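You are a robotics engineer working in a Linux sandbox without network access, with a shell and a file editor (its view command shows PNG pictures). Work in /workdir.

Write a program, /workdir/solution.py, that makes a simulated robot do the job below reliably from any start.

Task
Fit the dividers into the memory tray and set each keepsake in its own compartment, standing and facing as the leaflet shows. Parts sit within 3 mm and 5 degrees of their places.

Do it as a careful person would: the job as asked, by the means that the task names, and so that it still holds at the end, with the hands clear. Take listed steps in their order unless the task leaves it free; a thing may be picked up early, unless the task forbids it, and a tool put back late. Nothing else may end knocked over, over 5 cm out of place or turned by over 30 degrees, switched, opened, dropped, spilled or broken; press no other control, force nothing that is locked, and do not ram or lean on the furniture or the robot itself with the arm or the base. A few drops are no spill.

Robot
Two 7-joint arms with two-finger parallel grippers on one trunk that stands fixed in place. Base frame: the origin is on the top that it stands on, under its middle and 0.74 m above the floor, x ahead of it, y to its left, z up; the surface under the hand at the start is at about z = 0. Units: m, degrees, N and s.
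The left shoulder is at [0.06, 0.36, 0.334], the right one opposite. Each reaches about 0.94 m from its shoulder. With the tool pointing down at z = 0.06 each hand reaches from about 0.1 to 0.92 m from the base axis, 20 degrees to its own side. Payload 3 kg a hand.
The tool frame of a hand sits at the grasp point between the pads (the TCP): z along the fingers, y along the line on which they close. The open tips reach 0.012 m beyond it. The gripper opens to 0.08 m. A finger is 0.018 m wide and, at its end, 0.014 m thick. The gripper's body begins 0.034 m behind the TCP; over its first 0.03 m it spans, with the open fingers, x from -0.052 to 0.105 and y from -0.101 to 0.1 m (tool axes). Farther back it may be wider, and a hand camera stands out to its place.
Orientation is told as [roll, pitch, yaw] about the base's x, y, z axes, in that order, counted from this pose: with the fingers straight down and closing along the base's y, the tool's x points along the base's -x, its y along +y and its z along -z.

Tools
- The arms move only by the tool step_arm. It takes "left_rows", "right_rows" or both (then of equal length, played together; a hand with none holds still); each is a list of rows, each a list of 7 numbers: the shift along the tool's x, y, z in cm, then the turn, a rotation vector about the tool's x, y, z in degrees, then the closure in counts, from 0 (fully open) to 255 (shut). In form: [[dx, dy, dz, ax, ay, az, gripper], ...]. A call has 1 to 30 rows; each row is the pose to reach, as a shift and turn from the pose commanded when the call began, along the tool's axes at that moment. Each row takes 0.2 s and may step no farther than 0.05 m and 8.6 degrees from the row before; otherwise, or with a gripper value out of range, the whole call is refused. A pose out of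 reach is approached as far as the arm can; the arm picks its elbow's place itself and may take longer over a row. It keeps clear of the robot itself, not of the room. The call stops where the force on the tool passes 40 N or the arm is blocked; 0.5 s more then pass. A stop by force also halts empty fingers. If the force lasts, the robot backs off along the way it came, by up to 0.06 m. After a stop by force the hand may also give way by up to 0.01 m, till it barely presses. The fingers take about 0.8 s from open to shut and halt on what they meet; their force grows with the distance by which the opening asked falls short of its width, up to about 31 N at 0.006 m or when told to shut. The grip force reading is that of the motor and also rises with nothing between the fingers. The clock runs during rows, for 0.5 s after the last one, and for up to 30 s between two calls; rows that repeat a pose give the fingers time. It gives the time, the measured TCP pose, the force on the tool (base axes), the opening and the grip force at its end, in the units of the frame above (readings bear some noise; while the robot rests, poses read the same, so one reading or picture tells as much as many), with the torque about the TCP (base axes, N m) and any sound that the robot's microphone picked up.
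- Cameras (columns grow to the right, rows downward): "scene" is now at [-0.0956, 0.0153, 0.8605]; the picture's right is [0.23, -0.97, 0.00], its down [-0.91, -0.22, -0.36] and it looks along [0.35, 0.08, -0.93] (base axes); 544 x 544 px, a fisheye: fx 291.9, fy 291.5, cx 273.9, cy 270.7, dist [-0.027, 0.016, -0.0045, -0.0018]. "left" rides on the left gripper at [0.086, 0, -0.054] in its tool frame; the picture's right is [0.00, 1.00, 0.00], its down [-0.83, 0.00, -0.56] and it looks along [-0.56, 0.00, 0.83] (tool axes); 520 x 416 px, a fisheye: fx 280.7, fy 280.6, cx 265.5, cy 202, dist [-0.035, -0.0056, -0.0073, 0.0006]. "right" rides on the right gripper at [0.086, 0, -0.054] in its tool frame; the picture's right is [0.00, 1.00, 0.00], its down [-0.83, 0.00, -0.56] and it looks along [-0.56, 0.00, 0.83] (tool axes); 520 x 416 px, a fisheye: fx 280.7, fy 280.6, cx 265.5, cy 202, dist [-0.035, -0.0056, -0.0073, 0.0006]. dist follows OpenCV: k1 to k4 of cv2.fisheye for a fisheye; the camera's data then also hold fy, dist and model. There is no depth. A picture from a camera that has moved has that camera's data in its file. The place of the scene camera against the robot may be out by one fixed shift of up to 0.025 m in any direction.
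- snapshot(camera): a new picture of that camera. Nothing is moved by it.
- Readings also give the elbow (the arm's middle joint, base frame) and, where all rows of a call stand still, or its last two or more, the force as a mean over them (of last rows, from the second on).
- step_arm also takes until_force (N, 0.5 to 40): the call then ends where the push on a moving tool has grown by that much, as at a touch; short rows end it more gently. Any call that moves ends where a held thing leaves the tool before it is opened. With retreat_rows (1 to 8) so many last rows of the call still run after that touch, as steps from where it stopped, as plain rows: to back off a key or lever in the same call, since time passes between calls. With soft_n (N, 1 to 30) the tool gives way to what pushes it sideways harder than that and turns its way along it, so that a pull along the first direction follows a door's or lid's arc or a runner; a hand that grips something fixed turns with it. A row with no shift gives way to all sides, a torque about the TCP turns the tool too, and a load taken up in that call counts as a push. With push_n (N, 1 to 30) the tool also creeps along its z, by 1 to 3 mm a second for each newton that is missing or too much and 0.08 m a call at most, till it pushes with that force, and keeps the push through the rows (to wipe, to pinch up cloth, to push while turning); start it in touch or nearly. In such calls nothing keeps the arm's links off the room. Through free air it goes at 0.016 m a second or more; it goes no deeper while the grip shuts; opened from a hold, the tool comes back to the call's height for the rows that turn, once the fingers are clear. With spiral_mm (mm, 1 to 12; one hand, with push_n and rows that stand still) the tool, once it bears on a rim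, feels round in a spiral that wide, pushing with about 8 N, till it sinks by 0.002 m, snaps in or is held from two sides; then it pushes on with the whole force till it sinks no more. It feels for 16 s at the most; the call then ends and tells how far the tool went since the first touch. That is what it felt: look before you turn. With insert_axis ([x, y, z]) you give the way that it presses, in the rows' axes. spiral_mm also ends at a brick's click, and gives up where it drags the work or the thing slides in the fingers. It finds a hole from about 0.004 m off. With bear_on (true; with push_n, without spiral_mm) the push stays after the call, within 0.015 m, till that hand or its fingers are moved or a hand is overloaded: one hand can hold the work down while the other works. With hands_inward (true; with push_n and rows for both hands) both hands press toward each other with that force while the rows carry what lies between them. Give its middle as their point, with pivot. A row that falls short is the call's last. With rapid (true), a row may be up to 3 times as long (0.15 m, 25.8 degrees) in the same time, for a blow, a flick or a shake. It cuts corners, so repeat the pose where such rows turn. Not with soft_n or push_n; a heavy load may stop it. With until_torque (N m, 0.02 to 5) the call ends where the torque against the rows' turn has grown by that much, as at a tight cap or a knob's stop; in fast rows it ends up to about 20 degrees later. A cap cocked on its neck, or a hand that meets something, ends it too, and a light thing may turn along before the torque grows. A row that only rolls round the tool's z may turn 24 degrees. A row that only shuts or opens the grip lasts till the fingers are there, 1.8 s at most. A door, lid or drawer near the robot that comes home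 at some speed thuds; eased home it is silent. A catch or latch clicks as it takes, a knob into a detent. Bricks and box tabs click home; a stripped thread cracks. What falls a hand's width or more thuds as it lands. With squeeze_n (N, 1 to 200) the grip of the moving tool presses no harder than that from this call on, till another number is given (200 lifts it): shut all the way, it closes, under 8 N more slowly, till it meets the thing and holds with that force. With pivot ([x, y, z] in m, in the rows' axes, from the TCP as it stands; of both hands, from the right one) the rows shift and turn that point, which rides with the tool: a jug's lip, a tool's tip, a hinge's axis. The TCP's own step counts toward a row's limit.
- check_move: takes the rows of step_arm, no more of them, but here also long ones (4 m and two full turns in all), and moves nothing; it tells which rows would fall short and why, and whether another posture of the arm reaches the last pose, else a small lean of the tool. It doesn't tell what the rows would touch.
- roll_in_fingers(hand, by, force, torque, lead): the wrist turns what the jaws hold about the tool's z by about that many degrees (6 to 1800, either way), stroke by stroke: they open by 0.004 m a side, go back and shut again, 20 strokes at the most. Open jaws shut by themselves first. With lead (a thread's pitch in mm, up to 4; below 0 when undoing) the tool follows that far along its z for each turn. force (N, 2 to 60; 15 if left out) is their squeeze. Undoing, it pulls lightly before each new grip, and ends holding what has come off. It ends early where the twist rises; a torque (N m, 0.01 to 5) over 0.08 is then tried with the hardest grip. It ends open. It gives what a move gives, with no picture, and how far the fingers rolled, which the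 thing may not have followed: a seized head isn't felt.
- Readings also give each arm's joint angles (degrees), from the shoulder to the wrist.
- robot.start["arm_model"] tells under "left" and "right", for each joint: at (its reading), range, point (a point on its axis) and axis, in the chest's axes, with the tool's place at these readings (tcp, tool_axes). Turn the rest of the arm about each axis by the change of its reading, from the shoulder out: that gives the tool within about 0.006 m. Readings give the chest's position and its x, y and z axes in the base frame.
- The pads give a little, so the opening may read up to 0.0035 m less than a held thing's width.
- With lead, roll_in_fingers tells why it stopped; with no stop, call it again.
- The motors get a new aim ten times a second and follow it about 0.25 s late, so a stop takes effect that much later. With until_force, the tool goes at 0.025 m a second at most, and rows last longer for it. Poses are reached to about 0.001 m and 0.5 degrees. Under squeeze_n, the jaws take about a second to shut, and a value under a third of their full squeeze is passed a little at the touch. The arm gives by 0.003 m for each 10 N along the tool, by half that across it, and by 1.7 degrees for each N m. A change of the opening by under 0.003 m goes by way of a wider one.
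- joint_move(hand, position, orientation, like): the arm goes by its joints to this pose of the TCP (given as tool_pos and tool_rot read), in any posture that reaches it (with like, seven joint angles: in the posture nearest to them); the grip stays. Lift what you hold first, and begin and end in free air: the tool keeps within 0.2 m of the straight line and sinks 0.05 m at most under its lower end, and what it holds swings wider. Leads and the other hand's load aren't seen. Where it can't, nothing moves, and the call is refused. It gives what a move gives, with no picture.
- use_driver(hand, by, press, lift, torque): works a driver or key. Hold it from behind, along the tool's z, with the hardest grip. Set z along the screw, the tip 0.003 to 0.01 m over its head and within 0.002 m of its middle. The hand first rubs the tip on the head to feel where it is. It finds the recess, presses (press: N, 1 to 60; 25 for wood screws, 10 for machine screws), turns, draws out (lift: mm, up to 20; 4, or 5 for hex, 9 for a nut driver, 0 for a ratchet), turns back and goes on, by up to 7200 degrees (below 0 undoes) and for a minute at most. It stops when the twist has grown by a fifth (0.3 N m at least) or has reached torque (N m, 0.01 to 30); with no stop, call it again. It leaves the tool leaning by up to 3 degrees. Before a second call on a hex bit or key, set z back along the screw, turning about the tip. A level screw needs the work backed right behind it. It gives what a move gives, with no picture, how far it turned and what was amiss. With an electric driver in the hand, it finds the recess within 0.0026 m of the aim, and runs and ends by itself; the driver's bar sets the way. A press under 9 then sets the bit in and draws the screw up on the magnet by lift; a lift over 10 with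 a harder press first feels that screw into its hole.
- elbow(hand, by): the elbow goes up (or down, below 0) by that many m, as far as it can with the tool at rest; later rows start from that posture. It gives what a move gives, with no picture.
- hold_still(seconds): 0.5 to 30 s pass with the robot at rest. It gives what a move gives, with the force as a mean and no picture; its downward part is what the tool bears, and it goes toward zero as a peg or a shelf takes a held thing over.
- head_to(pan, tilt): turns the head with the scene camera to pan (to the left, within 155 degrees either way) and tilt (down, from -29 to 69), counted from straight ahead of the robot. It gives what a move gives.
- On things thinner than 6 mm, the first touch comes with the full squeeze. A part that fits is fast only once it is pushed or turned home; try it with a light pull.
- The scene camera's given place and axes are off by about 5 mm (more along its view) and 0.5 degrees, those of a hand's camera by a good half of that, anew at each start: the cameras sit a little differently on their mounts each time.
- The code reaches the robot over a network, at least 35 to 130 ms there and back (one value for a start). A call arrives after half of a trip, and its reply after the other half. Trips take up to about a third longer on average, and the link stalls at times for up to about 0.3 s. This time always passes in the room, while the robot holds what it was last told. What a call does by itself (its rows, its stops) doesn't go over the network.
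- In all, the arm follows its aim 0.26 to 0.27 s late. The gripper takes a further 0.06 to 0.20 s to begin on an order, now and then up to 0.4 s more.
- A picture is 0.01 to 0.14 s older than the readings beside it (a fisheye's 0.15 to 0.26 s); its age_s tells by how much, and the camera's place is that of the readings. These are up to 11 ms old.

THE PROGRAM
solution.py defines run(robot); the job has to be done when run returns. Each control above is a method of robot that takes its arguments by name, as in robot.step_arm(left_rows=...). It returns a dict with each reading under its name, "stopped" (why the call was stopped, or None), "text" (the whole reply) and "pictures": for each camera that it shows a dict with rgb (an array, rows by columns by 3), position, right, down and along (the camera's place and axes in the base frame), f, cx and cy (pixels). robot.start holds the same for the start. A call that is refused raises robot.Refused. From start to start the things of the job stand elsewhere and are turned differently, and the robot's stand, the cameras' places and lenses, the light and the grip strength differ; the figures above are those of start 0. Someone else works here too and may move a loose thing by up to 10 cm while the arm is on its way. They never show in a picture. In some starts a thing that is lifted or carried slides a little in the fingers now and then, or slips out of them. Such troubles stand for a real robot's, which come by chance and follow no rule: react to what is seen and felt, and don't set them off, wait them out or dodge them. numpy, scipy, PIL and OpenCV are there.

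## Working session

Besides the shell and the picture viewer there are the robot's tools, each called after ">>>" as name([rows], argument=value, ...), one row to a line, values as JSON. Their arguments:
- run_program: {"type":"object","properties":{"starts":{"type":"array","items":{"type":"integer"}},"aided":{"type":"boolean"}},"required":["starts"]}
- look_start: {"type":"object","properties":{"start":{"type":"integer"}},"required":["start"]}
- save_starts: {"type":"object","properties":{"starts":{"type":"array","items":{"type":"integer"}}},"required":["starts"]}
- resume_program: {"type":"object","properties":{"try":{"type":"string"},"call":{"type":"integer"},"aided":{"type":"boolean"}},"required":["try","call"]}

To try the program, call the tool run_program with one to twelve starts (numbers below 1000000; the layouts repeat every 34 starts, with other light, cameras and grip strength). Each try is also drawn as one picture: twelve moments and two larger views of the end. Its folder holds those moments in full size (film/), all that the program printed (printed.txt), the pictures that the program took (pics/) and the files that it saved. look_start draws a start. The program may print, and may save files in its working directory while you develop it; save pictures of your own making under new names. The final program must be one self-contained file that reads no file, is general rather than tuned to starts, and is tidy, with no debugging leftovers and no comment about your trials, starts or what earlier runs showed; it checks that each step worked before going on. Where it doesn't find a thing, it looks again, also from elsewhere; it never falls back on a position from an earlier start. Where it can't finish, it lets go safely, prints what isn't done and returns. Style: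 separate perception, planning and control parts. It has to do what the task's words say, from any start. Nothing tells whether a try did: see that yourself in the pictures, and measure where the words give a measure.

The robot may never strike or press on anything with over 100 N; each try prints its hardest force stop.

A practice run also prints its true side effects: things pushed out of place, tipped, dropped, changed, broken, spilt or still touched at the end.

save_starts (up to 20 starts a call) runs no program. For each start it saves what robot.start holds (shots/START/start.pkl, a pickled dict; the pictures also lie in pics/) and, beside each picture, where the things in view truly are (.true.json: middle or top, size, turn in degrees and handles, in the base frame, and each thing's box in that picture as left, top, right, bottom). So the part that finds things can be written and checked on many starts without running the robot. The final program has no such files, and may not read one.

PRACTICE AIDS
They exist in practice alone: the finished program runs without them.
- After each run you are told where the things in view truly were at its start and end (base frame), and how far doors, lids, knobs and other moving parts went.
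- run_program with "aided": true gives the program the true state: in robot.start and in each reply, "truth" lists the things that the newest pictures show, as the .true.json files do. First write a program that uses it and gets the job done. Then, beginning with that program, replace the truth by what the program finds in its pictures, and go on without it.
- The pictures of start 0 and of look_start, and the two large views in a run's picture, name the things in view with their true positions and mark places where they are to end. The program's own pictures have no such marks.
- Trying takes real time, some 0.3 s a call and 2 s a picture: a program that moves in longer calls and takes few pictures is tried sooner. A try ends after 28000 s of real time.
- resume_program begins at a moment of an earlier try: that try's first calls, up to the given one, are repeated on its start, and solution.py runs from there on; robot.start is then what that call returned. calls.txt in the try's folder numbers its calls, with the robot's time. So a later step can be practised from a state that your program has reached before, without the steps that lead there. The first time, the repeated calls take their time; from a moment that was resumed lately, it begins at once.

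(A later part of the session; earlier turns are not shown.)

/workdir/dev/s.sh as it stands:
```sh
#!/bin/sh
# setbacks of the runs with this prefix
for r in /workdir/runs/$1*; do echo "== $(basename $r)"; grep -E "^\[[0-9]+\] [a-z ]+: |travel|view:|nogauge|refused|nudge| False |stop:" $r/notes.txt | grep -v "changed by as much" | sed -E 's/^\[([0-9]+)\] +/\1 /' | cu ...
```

```bash
cd /workdir && grep -E "^\[[0-9]+\] [a-z ]+: |DROP|locate|divider (left|right)|nudge|offset|pass|error" runs/034_start305/notes.txt | grep -v "changed by as much" | sed -E 's/ +/ /g; s/\[ /[/g; s/ \]/]/g' | cut -c1-100 | awk '/offset/ {printf "%s ", $3; next} {print}' | sed -n 5,50p; dev/s.sh 034_start309 | grep -i "stop:" 
```

```text
[114] long divider: it slipped out of the fingers
[132] locate long divider [381.5 193.6 46.] 94 tilt 0 c2.7 v0.90 e0.88 s-0.0 4
[132] long divider right 1.1 True 4 [0. 0. 23.] 0 0 0
0.1 [171] error long divider [0.2 0.2 0.] [0. 0. 0.] 0.68 0.81
[175] short divider left 12.8 True 4 [-64. 0. 23.] 15 15 0
[193] DROP short divider 0.21
[196] short divider: it slipped out of the fingers
[214] locate short divider [261.5 307.2 13.4] 84 tilt 114 c2.9 v0.85 e0.90 s-2.1 4
[214] short divider right -1.2 False 23 [-83. -5. 10.] 0 0 114
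[225] short divider: the fingers didn't get round it
[229] short divider right -0.9 False 23 [-69. -5. 10.] 0 0 114
[241] pass right -115 [-69. -5. 10.] [-10. 0. 23.] 15 4.9
[252] stop: stopped in row 1 (right hand): the held thing left the tool; the commanded pose is now t
0.3 -0.5 0.3 [367] short divider: it doesn't find its slots
0.0 -0.2 0.2 [471] short divider: it doesn't find its slots
[486] short divider right 3.6 True 4 [-8. 0. 23.] 0 0 0
1.0 [527] error short divider [-0.1 0.1 0.] [0. 0. 0.1] 0.97 0.95
[531] short divider right 2.7 True 4 [-8. 0. 23.] 0 0 0
0.3 [572] error short divider [-0.1 -0.4 0.] [0. 0. 0.] 0.95 0.93
[576] short divider right 2.4 True 4 [-8. 0. 23.] 0 0 0
-0.1 0.0 -0.0 [695] short divider: it doesn't find its slots
-0.1 0.0 0.2 [786] short divider: it doesn't find its slots
[797] short divider right 1.9 True 4 [-8. 0. 23.] 0 0 0
-0.1 -0.1 0.0 [914] short divider: it doesn't find its slots
0.0 -0.0 -0.1 [1018] short divider: it doesn't find its slots
[1035] Not done: short divider, beach photo, star, lighthouse, boat, compass, heart, beach hut, sand
231 stop: stopped in row 1 (right hand): the force on the tool passed its limit at 40 N (the readings are from after the
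```

```bash
cd /workdir; ls; wc -l src/*.py; cat build.sh
```

```text
__pycache__
build.sh
dev
pics
runs
shots
solution.py
src
start0
truth_all.py
   198 src/a_base.py
   211 src/b_kit.py
   133 src/b_robot.py
   751 src/c_perception.py
   504 src/d_planning.py
   273 src/e_control.py
   612 src/f_task.py
  2682 total
#!/bin/sh
cd /workdir
if [ "$1" = final ]; then cat src/*.py | grep -v '# dbg$' > solution.py; else cat src/*.py dev/wrap.py $1 > solution.py; fi
python -m py_compile solution.py
```

```bash
cd /workdir; cat src/f_task.py | head -520
```

```text
# ======================================================================================
# The job
# ======================================================================================

ALL_ROUND = range(-180, 180, 30)
HEAVIEST = 2.8                 # N; no part weighs as much
MOVES = 10                     # so many may be spent on one part in one round,
PATIENCE, ALL_PATIENCE = 500, 3000   # and so many seconds on it, and on the whole job


class Lookout:
    """Finds and measures things, by looking from wherever it takes."""

    def __init__(self, pilot):
        self.pilot, self.scene = pilot, pilot.scene

    def calibrate(self, hand):
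        """Measures the tray and the mount of the hand's camera from several sides; tells whether that worked."""
        tray = self.scene.tray
        self.pilot.cameras[hand] = Camera()
        views = [self.pilot.view_of(apply(tray.pose, np.array([x, y, RIM]) * MM), 0.24,
                                    range(heading - 60, heading + 61, 20), [hand], [lean])
                 for x, y, heading, lean in ((60, 45, -70, 0), (-60, 45, 0, -25), (-60, -45, 70, 0), (60, -45, 0, 0))]
        views = [view for view in views if view]
        return len(views) > 1 and self.scene.align_hand(views)

    def take_stock(self):
        """Finds what is on the table, and brings the three cameras to agree."""
        scene = self.scene
        self.pilot.arms.call("head_to", pan=0, tilt=69)
        for _ in range(3):
            scene.find_furniture(self.pilot.overview())
            if all([self.calibrate(hand) for hand in HANDS]):
                break
        view, measured = self.pilot.overview(), scene.tray.pose
        scene.align_head(view)
        scene.find_furniture(view)
        scene.tray.pose = measured
        scene.find_dividers(view)
        unseen = scene.open_points()
        views = chain([view], self._comb(unseen[~scene.in_sight(view, unseen)], WORK_CENTRE))
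        while any(part.pose is None for part in scene.parts) and (view := next(views, None)):
            scene.survey(view)

    def _view_near(self, point):
        """A view of a point; where the hands have no room for that, of one beside it."""
        beside = point + 0.07 * unit(WORK_CENTRE - point)
        return (self.pilot.view_of(point, 0.26, ALL_ROUND, HANDS, (0, 25))
                or self.pilot.view_of(beside, 0.26, ALL_ROUND, HANDS, (0, 25)))

    def _comb(self, unseen, start):
        """Views from the hands till these points have been seen, those near the start first."""
        while len(unseen):
            crowds = (distances(unseen, unseen) < 0.1).sum(axis=1)
            point = unseen[np.argmax(crowds * np.exp(-np.linalg.norm(unseen - start, axis=1) / 0.15))]
            unseen = unseen[np.linalg.norm(unseen - point, axis=1) > 0.05]
            if view := self._view_near(point):
                yield view
                unseen = unseen[~self.scene.in_sight(view, unseen)] if len(unseen) else unseen

    def _pinpoint(self, part, spot, view):
        """The part's pose, however it lies, if it is at a spot that a view shows; else None."""
        distance = 0.18 + part.solid.radius / 2
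        views = [self.pilot.view_of(spot[:3, 3], distance, heading + np.arange(-40, 41, 20), HANDS, (0, 10, 25))
                 for heading in yaw_of(spot) + np.array([-90, 0, 90])]
        return locate([view, *filter(None, views)], part, spot, self.scene.solids(part))

    def find(self, part):
        """Looks for a part all over the table, beginning where it was last."""
        scene, tried = self.scene, []
        if part.is_divider:
            scene.track(self.pilot.overview(), scene.holder)
        start = part.last_place * [1, 1, 0]
        for view in chain(filter(None, [self._view_near(start)]), self._comb(scene.open_points(), start)):
            for spot in scene.suspects(view, part)[:3]:
                if all(difference(spot, known)[0] > 0.025 for known in tried):
                    tried.append(spot)
                    part.pose = self._pinpoint(part, spot, view)
                    if part.pose is not None:
                        return
        raise Stuck("it is nowhere to be seen")

    def sight_ends(self, divider):
        """Measures a divider from the side, where both of its ends show."""
        centre, heading = apply(divider.pose, divider.solid.centre), yaw_of(divider.pose)
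        for askew in ((-20, 0, 20), (-40, 40)):
            view = self.pilot.view_of(centre, 0.22, [heading + side + more for side in (-90, 90) for more in askew],
                                      HANDS, (0, 25))
            if view and self.scene.confirm(view, divider, 0.015):
                return
        divider.lose()
        raise Setback("it isn't where it was")

    def inspect(self, part, hand=None):
        """Measures a part in its place: from where a hand is, if that will do, else from other sides."""
        centre, heading = apply(part.pose, part.solid.centre), yaw_of(part.pose)
        if part.is_divider:
            stations = [(0.24, heading + np.array([0, 15, 180, 195]) + more, HANDS, [0]) for more in (40, -55, 60)]
        else:
            stations = [(0.15, range(more, 360, 90), HANDS, [lean]) for more, lean in ((0, 20), (30, 0), (60, 10))]
        for station in [None] * (hand is not None and not part.is_divider) + stations:
            view = self.pilot.view_of(centre, *station) if station else self.pilot.look(hand)
            if view and not self.scene.follow_tray(view):
                raise TrayMoved("the tray isn't where it was")
            if view and self.scene.examine(view, part):
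                return
        part.lose()
        raise Setback("it can't be made out in its place")


class Fitter:
    """Carries out one transfer: picks the part up, and sets it down or fits it."""

    RETRIES = 2   # of seating the part, before it is set down to be gripped afresh

    def __init__(self, pilot, move):
        self.pilot, self.arms, self.scene, self.planner = pilot, pilot.arms, pilot.scene, pilot.planner
        self.move, self.part = move, move.part

    @property
    def hand(self):
        return self.move.hand

    def carry_out(self):
        self._grip()
        try:
            self._deliver()
        except Slipped:
            self.part.pose = self.arms.tool(self.hand) @ inverse(self.move.hold)
            self.part.lose()
            raise
        except Jammed:
            self.part.pose = self.arms.tool(self.hand) @ inverse(self.move.hold)
            self.planner.refused.append((self.hand, self.arms.tool(self.hand)))
            self.arms.release(self.hand, self.move.pick.opening)
            raise

    def _note_hold(self, frame):
        """Notes how the part, just gripped at this pose, sits in the fingers."""
        raise NotImplementedError

    def _seat(self):
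        """Brings the part from the hover to its place in the tray, and gives that place."""
        raise NotImplementedError

    def _aim_at_part(self, reach):
        """Looks at the part; gives its pose if it lies about as planned."""
        part, planned = self.part, self.move.pick.frame
        if not self.scene.confirm(self.pilot.look(self.hand), part, reach):
            self.planner.refused.append((self.hand, self.move.pick.hover))
            part.lose()
            raise Setback("it isn't where it was")
        frame = part.turned_like(part.pose, planned)
        distance, angle = difference(frame, planned)
        if distance > 0.025 or angle > 25:
            raise Setback("it lies otherwise than was thought")
        return frame

    def _check_reach(self, hand, tool):
        if not self.arms.can_reach(hand, tool):
            self.planner.refused.append((hand, tool))
            raise Setback("the arm can't reach there")

    def _look_at_tray(self, held):
        """Measures the tray, past the part that is held at this pose in the tool's frame; gives the view."""
        view = self.pilot.look(self.hand)
        if not self.scene.follow_tray(view, (self.part.solid, view.tool @ held)):
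            raise TrayMoved("the tray isn't where it was")
        return view

    def _shut(self, tool):
        """Shuts the fingers on the part; tells whether they hold it."""
        move = self.move
        return self.arms.grip(self.hand, move.grasp.width, 0.006, load_of(self.part.solid, inverse(move.hold)))

    def _grip(self):
        """Takes hold of the part where it lies."""
        move, part, hand, arms = self.move, self.part, self.hand, self.arms
        arms.preset(hand, move.pick.opening)
        self.pilot.hover(hand, move.pick)
        frame = self._aim_at_part(0.025)
        height = self.planner.gate_height(part, frame, move.hold)
        self._check_reach(hand, frame @ move.hold)
        arms.glide(hand, raised(frame @ move.hold, height))
        if self.scene.open_between(apply(arms.tool(hand), CAMERA_PLACE), part.centre, *self.scene.solids(part)):
            frame = self._aim_at_part(0.004)
        tool = frame @ move.hold
        arms.settle(hand, raised(tool, height))
        if arms.feel(hand, tool, 0.005, 5) or not self._shut(tool):
            print("  width", arms.opening(hand), move.grasp.width)  # dbg
            self.planner.refused.append((hand, tool))
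            arms.release(hand, move.pick.opening)
            raise Setback("the fingers didn't get round it")
        print("  gripped", arms.opening(hand), round(move.grasp.width, 4), ((inverse(tool) @ arms.tool(hand))[:3, 3] * 1000).round(1))  # dbg
        if move.final:
            self._note_hold(frame)
        part.pose = None

    def _gripped_pose(self, frame):
        """The part's pose now that the pads have drawn it from this one to their middle."""
        tool = self.arms.tool(self.hand)
        centred = tool @ inverse(self.move.hold)
        offset = (frame - centred)[:3, 3]
        return pose(offset - offset @ tool[:3, 1] * tool[:3, 1]) @ centred

    def _lift(self):
        self._leave(self.move.pick)

    def _deliver(self):
        """Takes the part to its stop; failing that to another, and in the end down to what is under it."""
        arms, part = self.arms, self.part
        for attempt in range(5):
            try:
                if attempt == 0:
                    self._lift()
                self.pilot.hover(self.hand, self.move.place)
                seat = self._seat() if self.move.final else self._set_down(self.move.place.frame)
                break
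            except (Slipped, Jammed):
                raise
            except Setback as setback:
                print(f"{part.name}: {setback}")
                self.pilot.rise(self.hand)
                if isinstance(setback, TrayMoved):
                    self.scene.track(self.pilot.overview(), self.scene.tray)
                self.move = self.planner.redirect(self.move, self.move.final and attempt < self.RETRIES)
        else:
            below = arms.tool(self.hand) @ inverse(self.move.hold)
            part.pose = self._set_down(raised(below, -apply(below, part.solid.corners)[:, 2].min()))
            arms.release(self.hand, self.move.pick.opening)
            part.lose()
            raise Setback("there is no way to take it anywhere")
        arms.release(self.hand, max(self.move.place.opening, arms.opening(self.hand) + 2 * RELEASE_GAP))
        part.pose = seat
        if not self.move.final and tilt_of(seat) > 1:
            part.lose()
        self._leave(self.move.place)

    def _leave(self, stop):
        """Goes straight up from a stop, and on to its hover."""
        arms, hand, start = self.arms, self.hand, self.arms.aim[self.hand]
        if arms.move(hand, raised(start, self.planner.gate_height(self.part, stop.frame, self.move.hold)), 0.005):
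            raise Bumped("the hand was stopped on its way up")
        if hand in arms.loads and arms.weight(hand) > HEAVIEST:
            arms.feel(hand, start, 0.002, 8)
            raise Jammed("it doesn't come free")
        arms.glide(hand, stop.hover)

    def _set_down(self, frame):
        """Lowers the part toward a pose till it stands."""
        tool = frame @ self.move.hold
        self.arms.glide(self.hand, raised(tool, self.arms.aim[self.hand][2, 3] - tool[2, 3]))
        if not self.arms.feel(self.hand, raised(tool, max(self.move.place.lift, 0.012)), 0.004, 4):
            self.arms.feel(self.hand, raised(tool, self.move.place.lift or -0.002), 0.0015, 3)
        return frame


class KeepsakeFitter(Fitter):
    """Sets a keepsake in its compartment, by sight."""

    def _note_hold(self, frame):
        self.held = Held(self.pilot.look(self.hand), self.part.solid, self._gripped_pose(frame),
                         self.scene.solids(self.part))

    def _sight(self):
        """Measures the keepsake in the fingers and the tray under it; gives the pose that it is to take."""
        view = self._look_at_tray(self.held.pose)
        if not self.held.measure(view, self.scene.solids()):
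            raise Setback("it can't be made out in the fingers")
        return self.part.turned_like(self.scene.target(self.part), view.tool @ self.held.pose)

    def _seat(self):
        hand, arms = self.hand, self.arms
        tool = self._sight() @ inverse(self.held.pose)
        self._check_reach(hand, raised(tool, self.move.place.lift))
        arms.glide(hand, raised(tool, (DEPTH + 8) * MM))
        for _ in range(2):
            seat = self._sight()
            tool = seat @ inverse(self.held.pose)
            lift, _ = self.planner.release_lift(self.part, tool, self.move.place.opening, 0.028)
            if lift is None:
                raise Setback("there is no room to let go")
            over = raised(tool, max(lift, 0.004))
            if arms.feel(hand, over, 0.004, 5):
                raise Setback("it met something on the way down")
            arms.trim(hand, over, self.held.pose[:3, 3])
        if lift < 0.004:
            arms.move(hand, raised(tool, lift or -0.002), 0.001, until_force=4)
        print("  down", round(lift, 4), ((inverse(seat) @ arms.tool(hand) @ self.held.pose)[:3, 3] * 1000).round(1))  # dbg
        return seat


class DividerFitter(Fitter):
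    """Fits a divider into its slots, by touch: their play is less than the hand's precision.

    Heights are those of the divider's lower edge over the tray's floor, in mm.
    """

    RETRIES = 1
    LEAD = 12         # so much lower is the end that goes in first,
    SHORT_OF = 1.5    # and so far short of its place
    BESIDE = (7, 7)   # with the ends so far aside, they miss the slots

    def _aim_at_part(self, reach):
        """From above its ends don't show, so its place along its length stays as it was seen from the side."""
        planned = self.move.pick.frame
        level = flat_pose(*planned[:2, 3], yaw_of(planned))
        error = inverse(level) @ super()._aim_at_part(0.004) @ inverse(planned) @ level
        if abs(error[1, 3]) > 0.003 or abs(yaw_of(error)) > 2:
            raise Setback("it lies otherwise than was thought")
        self.part.pose = level @ flat_pose(0, error[1, 3], yaw_of(error)) @ inverse(level) @ planned
        return self.part.pose

    def _note_hold(self, frame):
        self.held = inverse(self.arms.tool(self.hand)) @ self._gripped_pose(frame)

    def _tool(self, heights, along=0.0, asides=(0.0, 0.0)):
        """The pose of the tool that has the two ends at these heights, and so far along and aside."""
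        half = self.part.solid.high[0] / MM
        ends = np.column_stack([(along - half, along + half), asides, heights]) * MM
        _, aside, up = np.degrees(unit(ends[1] - ends[0]))
        tilted = pose(ends.mean(axis=0), turn("z", aside) @ turn("y", -up))
        return self.scene.target(self.part) @ tilted @ inverse(self.held)

    def _height(self):
        """The height of the divider where it is held."""
        under_pads = inverse(self.held)[0, 3], 0, 0
        return apply(self.arms.tool(self.hand) @ self.held, under_pads)[2] / MM - FLOOR

    def _report(self, tag):  # dbg
        seat, half, arms, hand = self.scene.target(self.part), self.part.solid.high[0], self.arms, self.hand  # dbg
        ends = apply(inverse(seat) @ arms.tool(hand) @ self.held, [(-half, 0, 0), (half, 0, 0)]) - [(-half, 0, 0), (half, 0, 0)]  # dbg
        print("  ", tag, (ends * 1000).round(1).ravel(), (np.array(arms.readings[hand + "_force"]) @ seat[:3, :3]).round(1), (arms.torque(hand) @ seat[:3, :3]).round(2))  # dbg

    def _bears(self):
        """Whether the divider rests on something."""
        torque = self.arms.torque(self.hand) @ self.arms.tool(self.hand)[:3, 1]
        return abs(torque) > 0.13 or self.arms.weight(self.hand) < -4

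    def _level(self):
        """Rests the divider on the rim beside its slots, which levels it in the fingers and tells its height."""
        arms, hand, pads = self.arms, self.hand, inverse(self.held)[0, 3]
        along = 10 * np.sign(pads) * (self.part.solid is SHORT_DIVIDER)   # its notches miss the long dividers
        arms.glide(hand, self._tool([DEPTH + 36] * 2, along, self.BESIDE))
        if not arms.move(hand, self._tool([DEPTH - 12] * 2, along, self.BESIDE), 0.002, until_force=10):
            raise Setback("it doesn't come to rest on the rim")
        self._report("level")  # dbg
        tool = arms.tool(hand)
        self.held = inverse(tool) @ flat_pose(*tool[:2, 3], yaw_of(tool @ self.held), RIM * MM) @ pose((-pads, 0, 0))
        arms.move(hand, raised(arms.aim[hand], 0.005))

    def _gauge(self):
        """Touches the tray's wall with one end, which tells where along its length the divider is held."""
        arms, hand, half = self.arms, self.hand, self.part.solid.high[0]
        depth = 4 if self.part.solid is SHORT_DIVIDER else 12
        heights = DEPTH - depth + np.array([0, 2 * self.LEAD])
        arms.move(hand, self._tool(heights + 3 * depth, 13, self.BESIDE))
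        if (arms.feel(hand, self._tool(heights, 13, self.BESIDE), 0.005, 5)
                or not arms.move(hand, self._tool(heights, -6, self.BESIDE), 0.0008, until_force=1.8)):
            self._report("nogauge")  # dbg
            raise Setback("it doesn't find the tray's wall")
        self._report("gauge")  # dbg
        tool = self._look_at_tray(self.held).tool
        end = apply(inverse(self.scene.target(self.part)) @ tool @ self.held, (-half, 0, depth * MM))
        print("   offset", round((END_IN_SLOT * MM - half - end[0]) * 1000, 1))  # dbg
        self.held = self.held @ pose((END_IN_SLOT * MM - half - end[0], 0, 0))
        arms.move(hand, self._tool(heights + depth + 8, END_IN_SLOT + 3, self.BESIDE), 0.005)

    def _enter(self, end, heights, along):
        """Lowers one end into its slot, wagging it if it rests on the rim; gives the heights reached, or None."""
        arms, hand, moving = self.arms, self.hand, np.array([1 - end, 1.0])
        for wag, descent in ((0, 6.5), (2, 1.5), (3.5, 1.5)):
            shares = np.arange(1, 17 if wag else 7) / (16 if wag else 6)
            asides = wag * np.sin(4 * np.pi * shares) * (1.15 - 0.5 * shares)
            poses = [self._tool(heights - share * descent * moving, along, aside * moving)
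                     for share, aside in zip(shares, asides)]
            stopped = arms.follow(hand, [*poses, poses[-1]], until_force=15)
            self._report(f"end{end} {wag}")  # dbg
            heights = heights - descent * moving
            if not stopped and not self._bears():
                return heights
        return None

    def _shake(self, size):
        angles, heights = np.linspace(0, 2 * np.pi, 25)[1:], [self._height() - 2] * 2
        offsets = size * np.sin([2 * angles, 3 * angles]) * np.linspace(1, 0.6, len(angles))
        self.arms.follow(self.hand, [self._tool(heights, along, (aside, aside)) for along, aside in offsets.T],
                         until_force=15)

    def _press_home(self):
        """Slides the divider down, shaking it where it catches on another; tells whether it got home."""
        halfway = [(DEPTH / 2 - 2.5, 1.5)] * (self.part.solid is SHORT_DIVIDER)
        for height, shake in halfway + [(-3, 1.5), (-3, 2), (-3, 2.5), (-3, 0)]:
            stopped = self.arms.move(self.hand, self._tool((height, height)), 0.001, until_force=5)
            self._report("home")  # dbg
            if not 2.5 < self._height() < DEPTH - 5:
                break
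            if shake and (stopped or self._bears()):
                self._shake(shake)
        return self._height() <= 2.5

    def _insert(self):
        """One end goes in short of its slot's back and is pushed against it, which brings the other over its slot."""
        arms, hand = self.arms, self.hand
        heights = np.array([DEPTH + 3.0, DEPTH + 3 + self.LEAD])
        arms.settle(hand, self._tool(heights, self.SHORT_OF), apply(self.held, (-self.part.solid.high[0], 0, 0)))
        self._report("over")  # dbg
        heights = self._enter(0, heights, self.SHORT_OF)
        if heights is None:
            return False
        heights = np.array([heights[0] - 1.5, DEPTH + 3])
        arms.glide(hand, self._tool(heights, -self.SHORT_OF))
        self._report("over")  # dbg
        return self._enter(1, heights, -self.SHORT_OF) is not None and self._press_home()

    def _seat(self):
        arms, hand, part = self.arms, self.hand, self.part
        for _ in range(3):
            tool = self._look_at_tray(self.held).tool
            self.held = inverse(tool) @ part.turned_like(tool @ self.held, self.scene.target(part))
            self._check_reach(hand, self._tool((0, 0)))
            # A long divider has to be centred to rest on the rim; a short one has to be level to reach the wall.
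            for probe in (self._gauge, self._level) if part.solid is LONG_DIVIDER else (self._level, self._gauge):
                probe()
            if self._insert():
                return part.turned_like(self.scene.target(part), arms.tool(hand) @ inverse(self.move.hold))
            self._leave(self.move.place)
        raise Setback("it doesn't find its slots")


class FallenDividerFitter(DividerFitter):
    """Picks a fallen divider up across its width; the other hand then takes it by its faces, to fit it."""

    def _shut(self, tool):
        self.arms.move(self.hand, raised(tool, -0.003), 0.001, until_force=3)
        return self._shut_on_divider(self.move)

    def _shut_on_divider(self, move):
        return self.arms.grip(move.hand, 0.014, 0.014, load_of(self.part.solid, inverse(move.hold)))

    def _lift(self):
        super()._lift()
        hold, centre = self.move.hold, pose(self.part.solid.centre)
        if self.arms.opening(self.hand) < 0.008:   # the fingers have turned it on edge
            hold = centre @ pose(rotation=turn("x", wrap(roll_of(hold), 180))) @ inverse(centre) @ hold
            if abs(roll_of(hold)) < 90:
                self.move = self.planner.redirect(replace(self.move, grasp=Grasp(hold, 4 * MM)), final=True)
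                self.held = inverse(hold)
        if not self.move.final:
            if way := self.planner.passing(self.part, self.hand, hold):
                self._hand_over(*way)
            else:
                self.move = self.planner.redirect(self.move, final=False)

    def _hand_over(self, joints, offered, move):
        arms, giver, taker, tool = self.arms, self.hand, move.hand, move.pick.frame @ move.hold
        print("  pass", giver, round(roll_of(self.move.hold)), (self.move.hold[:3, 3] * 1000).round(), (move.hold[:3, 3] * 1000).round(), round(tilt_of(move.hold @ DOWN)), round(move.cost, 1))  # dbg
        self.pilot.go(giver, joints, offered)
        arms.preset(taker, move.pick.opening)
        self.pilot.hover(taker, move.pick)
        self._check_reach(taker, tool)
        self.pilot.look(taker)  # dbg
        if arms.feel(taker, tool, 0.005, 5) or not self._shut_on_divider(move):
            self.planner.refused.append((taker, tool))
            arms.release(taker, move.pick.opening)
            arms.glide(taker, move.pick.hover)
            raise Setback("the other hand didn't get round it")
        print("  taken", arms.opening(taker), arms.readings[taker + "_force"], arms.readings[giver + "_force"])  # dbg
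        self.move, self.held = move, inverse(move.hold)
        arms.release(giver, FULL_OPENING / 2)
        arms.glide(giver, offered @ pose((0, 0, -0.06)))
        self.pilot.look(taker)  # dbg


class Job:
    """The leaflet's steps, each checked before the next."""

    def __init__(self, robot):
        self.arms, self.scene = Arms(robot), Scene()
        self.planner = Planner(self.scene)
        self.pilot = Pilot(self.arms, self.scene, self.planner)
        self.lookout = Lookout(self.pilot)
        self.deadline = self.arms.time() + ALL_PATIENCE

    def _hover_over(self, part, x, opening):
        """Brings the fingertips over a part's top, so many mm from its middle; gives the hand, hold and stop."""
        way = self.planner.touching(part, x, opening, {hand: self.arms.joints(hand) for hand in HANDS})
        if way is None:
            raise Stuck("no hand can get at it")
        hand, _, stop = way
        print(part.name, "nudge", hand, round(stop.cost, 1))  # dbg
        self.arms.preset(hand, opening)
        self.pilot.hover(hand, stop)
        return way

    def press(self, divider):
        """Presses down the higher end of a divider that has gone most of its way in."""
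        arms = self.arms
        x = np.sign(divider.pose[2, 0]) * (divider.solid.high[0] / MM - PITCH / 2 - 2)
        hand, hold, stop = self._hover_over(divider, x, 0)
        if self.scene.follow_tray(self.pilot.look(hand)):
            home = divider.turned_like(self.scene.target(divider), divider.pose) @ hold
            arms.glide(hand, raised(home, DEPTH * MM))
            arms.move(hand, raised(home, -0.005), 0.0015, until_force=12)
            arms.move(hand, raised(home, DEPTH * MM), 0.005)
            arms.glide(hand, stop.hover)
        return hand

    def nudge(self, part):
        """Presses lightly on a keepsake in its compartment and drags it to its place."""
        arms = self.arms
        hand, hold, stop = self._hover_over(part, 0, NUDGE_OPENING)
        view = self.pilot.look(hand)
        if self.scene.follow_tray(view) and self.scene.examine(view, part) and self.scene.misfit(part) > 0.4:
            frame = part.turned_like(part.pose, stop.frame)
            arms.settle(hand, raised(frame @ hold, 0.005))
            if not arms.feel(hand, raised(frame @ hold, -0.005), 0.0008, 2):
                raise Setback("the fingertips don't feel it")
```

```bash
cd /workdir; sed -n 520,620p src/f_task.py
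```

```text
                raise Setback("the fingertips don't feel it")
            start = arms.aim[hand]
            goal = part.turned_like(self.scene.target(part), frame) @ inverse(frame) @ start
            arms.follow(hand, [start, start, *arms.line(hand, goal, 0.001), goal], push_n=3)
            arms.move(hand, raised(arms.aim[hand], 0.01), 0.003)
            arms.glide(hand, stop.hover)
        return hand

    def advance(self, part):
        """Makes one move toward getting the part into its place; gives the hand that made it."""
        if part.is_divider and self.scene.in_compartment(part) and part.pose[2, 3] < (FLOOR + 9) * MM:
            return self.press(part)
        if part.pose is None:
            self.lookout.find(part)
        elif part.is_divider:
            self.lookout.sight_ends(part)
        if part.draggable and self.scene.in_compartment(part):
            return self.nudge(part)
        move = self.planner.next_move(part)
        if move is None:
            raise Stuck("no hand can get at it")
        print(move.part.name, move.hand, round(move.cost, 1), move.final, round(move.grasp.width * 1000), (move.hold[:3, 3] * 1000).round(), round(tilt_of(move.pick.frame @ move.hold @ DOWN)), round(tilt_of(move.place.frame @ move.hold @ DOWN)), round(tilt_of(move.place.frame)))  # dbg
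        kind = KeepsakeFitter if not move.part.is_divider else DividerFitter if part.stands else FallenDividerFitter
        fitter = kind(self.pilot, move)
        fitter.carry_out()
        return fitter.hand

    def recover(self, setback):
        for hand in HANDS:
            self.pilot.rise(hand)
        if isinstance(setback, TrayMoved):
            self.scene.track(self.pilot.overview(), self.scene.tray)

    def fit(self, part, limit):
        """Works on a part till it is seen to sit in its place; with each look it may be a little farther off."""
        part.fitted, hand = False, None
        deadline = min(self.arms.time() + PATIENCE, self.deadline)
        for moves_left in range(MOVES, -1, -1):
            try:
                if self.scene.in_compartment(part):
                    self.lookout.inspect(part, hand)
                    part.fitted, limit = self.scene.misfit(part) < limit, min(limit + 0.05, 1)
                if part.fitted or not moves_left or self.arms.time() > deadline:
                    break
                hand = self.advance(part)
            except Setback as setback:
                print(f"{part.name}: {setback}")
                self.recover(setback)
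                hand = None
                if isinstance(setback, Stuck):
                    break
        self.planner.forget()

    def fit_dividers(self, solid):
        """Fits the dividers of one length; one that can't be got at is tried again after the others."""
        dividers = [part for part in self.scene.parts if part.solid is solid]
        for divider in dividers * 2:
            if not divider.fitted:
                self.fit(divider, 0.9)
            if divider.fitted:
                divider.pose = self.scene.target(divider)
        if not all(divider.fitted for divider in dividers):
            raise Setback("the later steps need these dividers")

    def work(self):
        self.lookout.take_stock()
        self.fit_dividers(LONG_DIVIDER)
        self.fit_dividers(SHORT_DIVIDER)
        keepsakes = [part for part in self.scene.parts if not part.is_divider]
        for limit in (0.5, 0.7):   # the second round is a last look at each, and mends what has shifted
            for keepsake in keepsakes:
                self.fit(keepsake, limit)

    def finish(self):
        """Takes the hands away, and tells what isn't done."""
        for hand in self.pilot.lower_first():
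            try:
                self.pilot.rise(hand)
                self.pilot.park(hand)
            except Setback as setback:
                print(setback)
        self.pilot.look("scene")  # dbg
        undone = [part.name for part in self.scene.parts if not part.fitted]
        print("Not done: " + ", ".join(undone) if undone else "All parts are in their places.")


def run(robot):
    job = Job(robot)
    try:
        job.work()
    except Setback as setback:
        print(f"Stopped: {setback}")
    job.finish()
```

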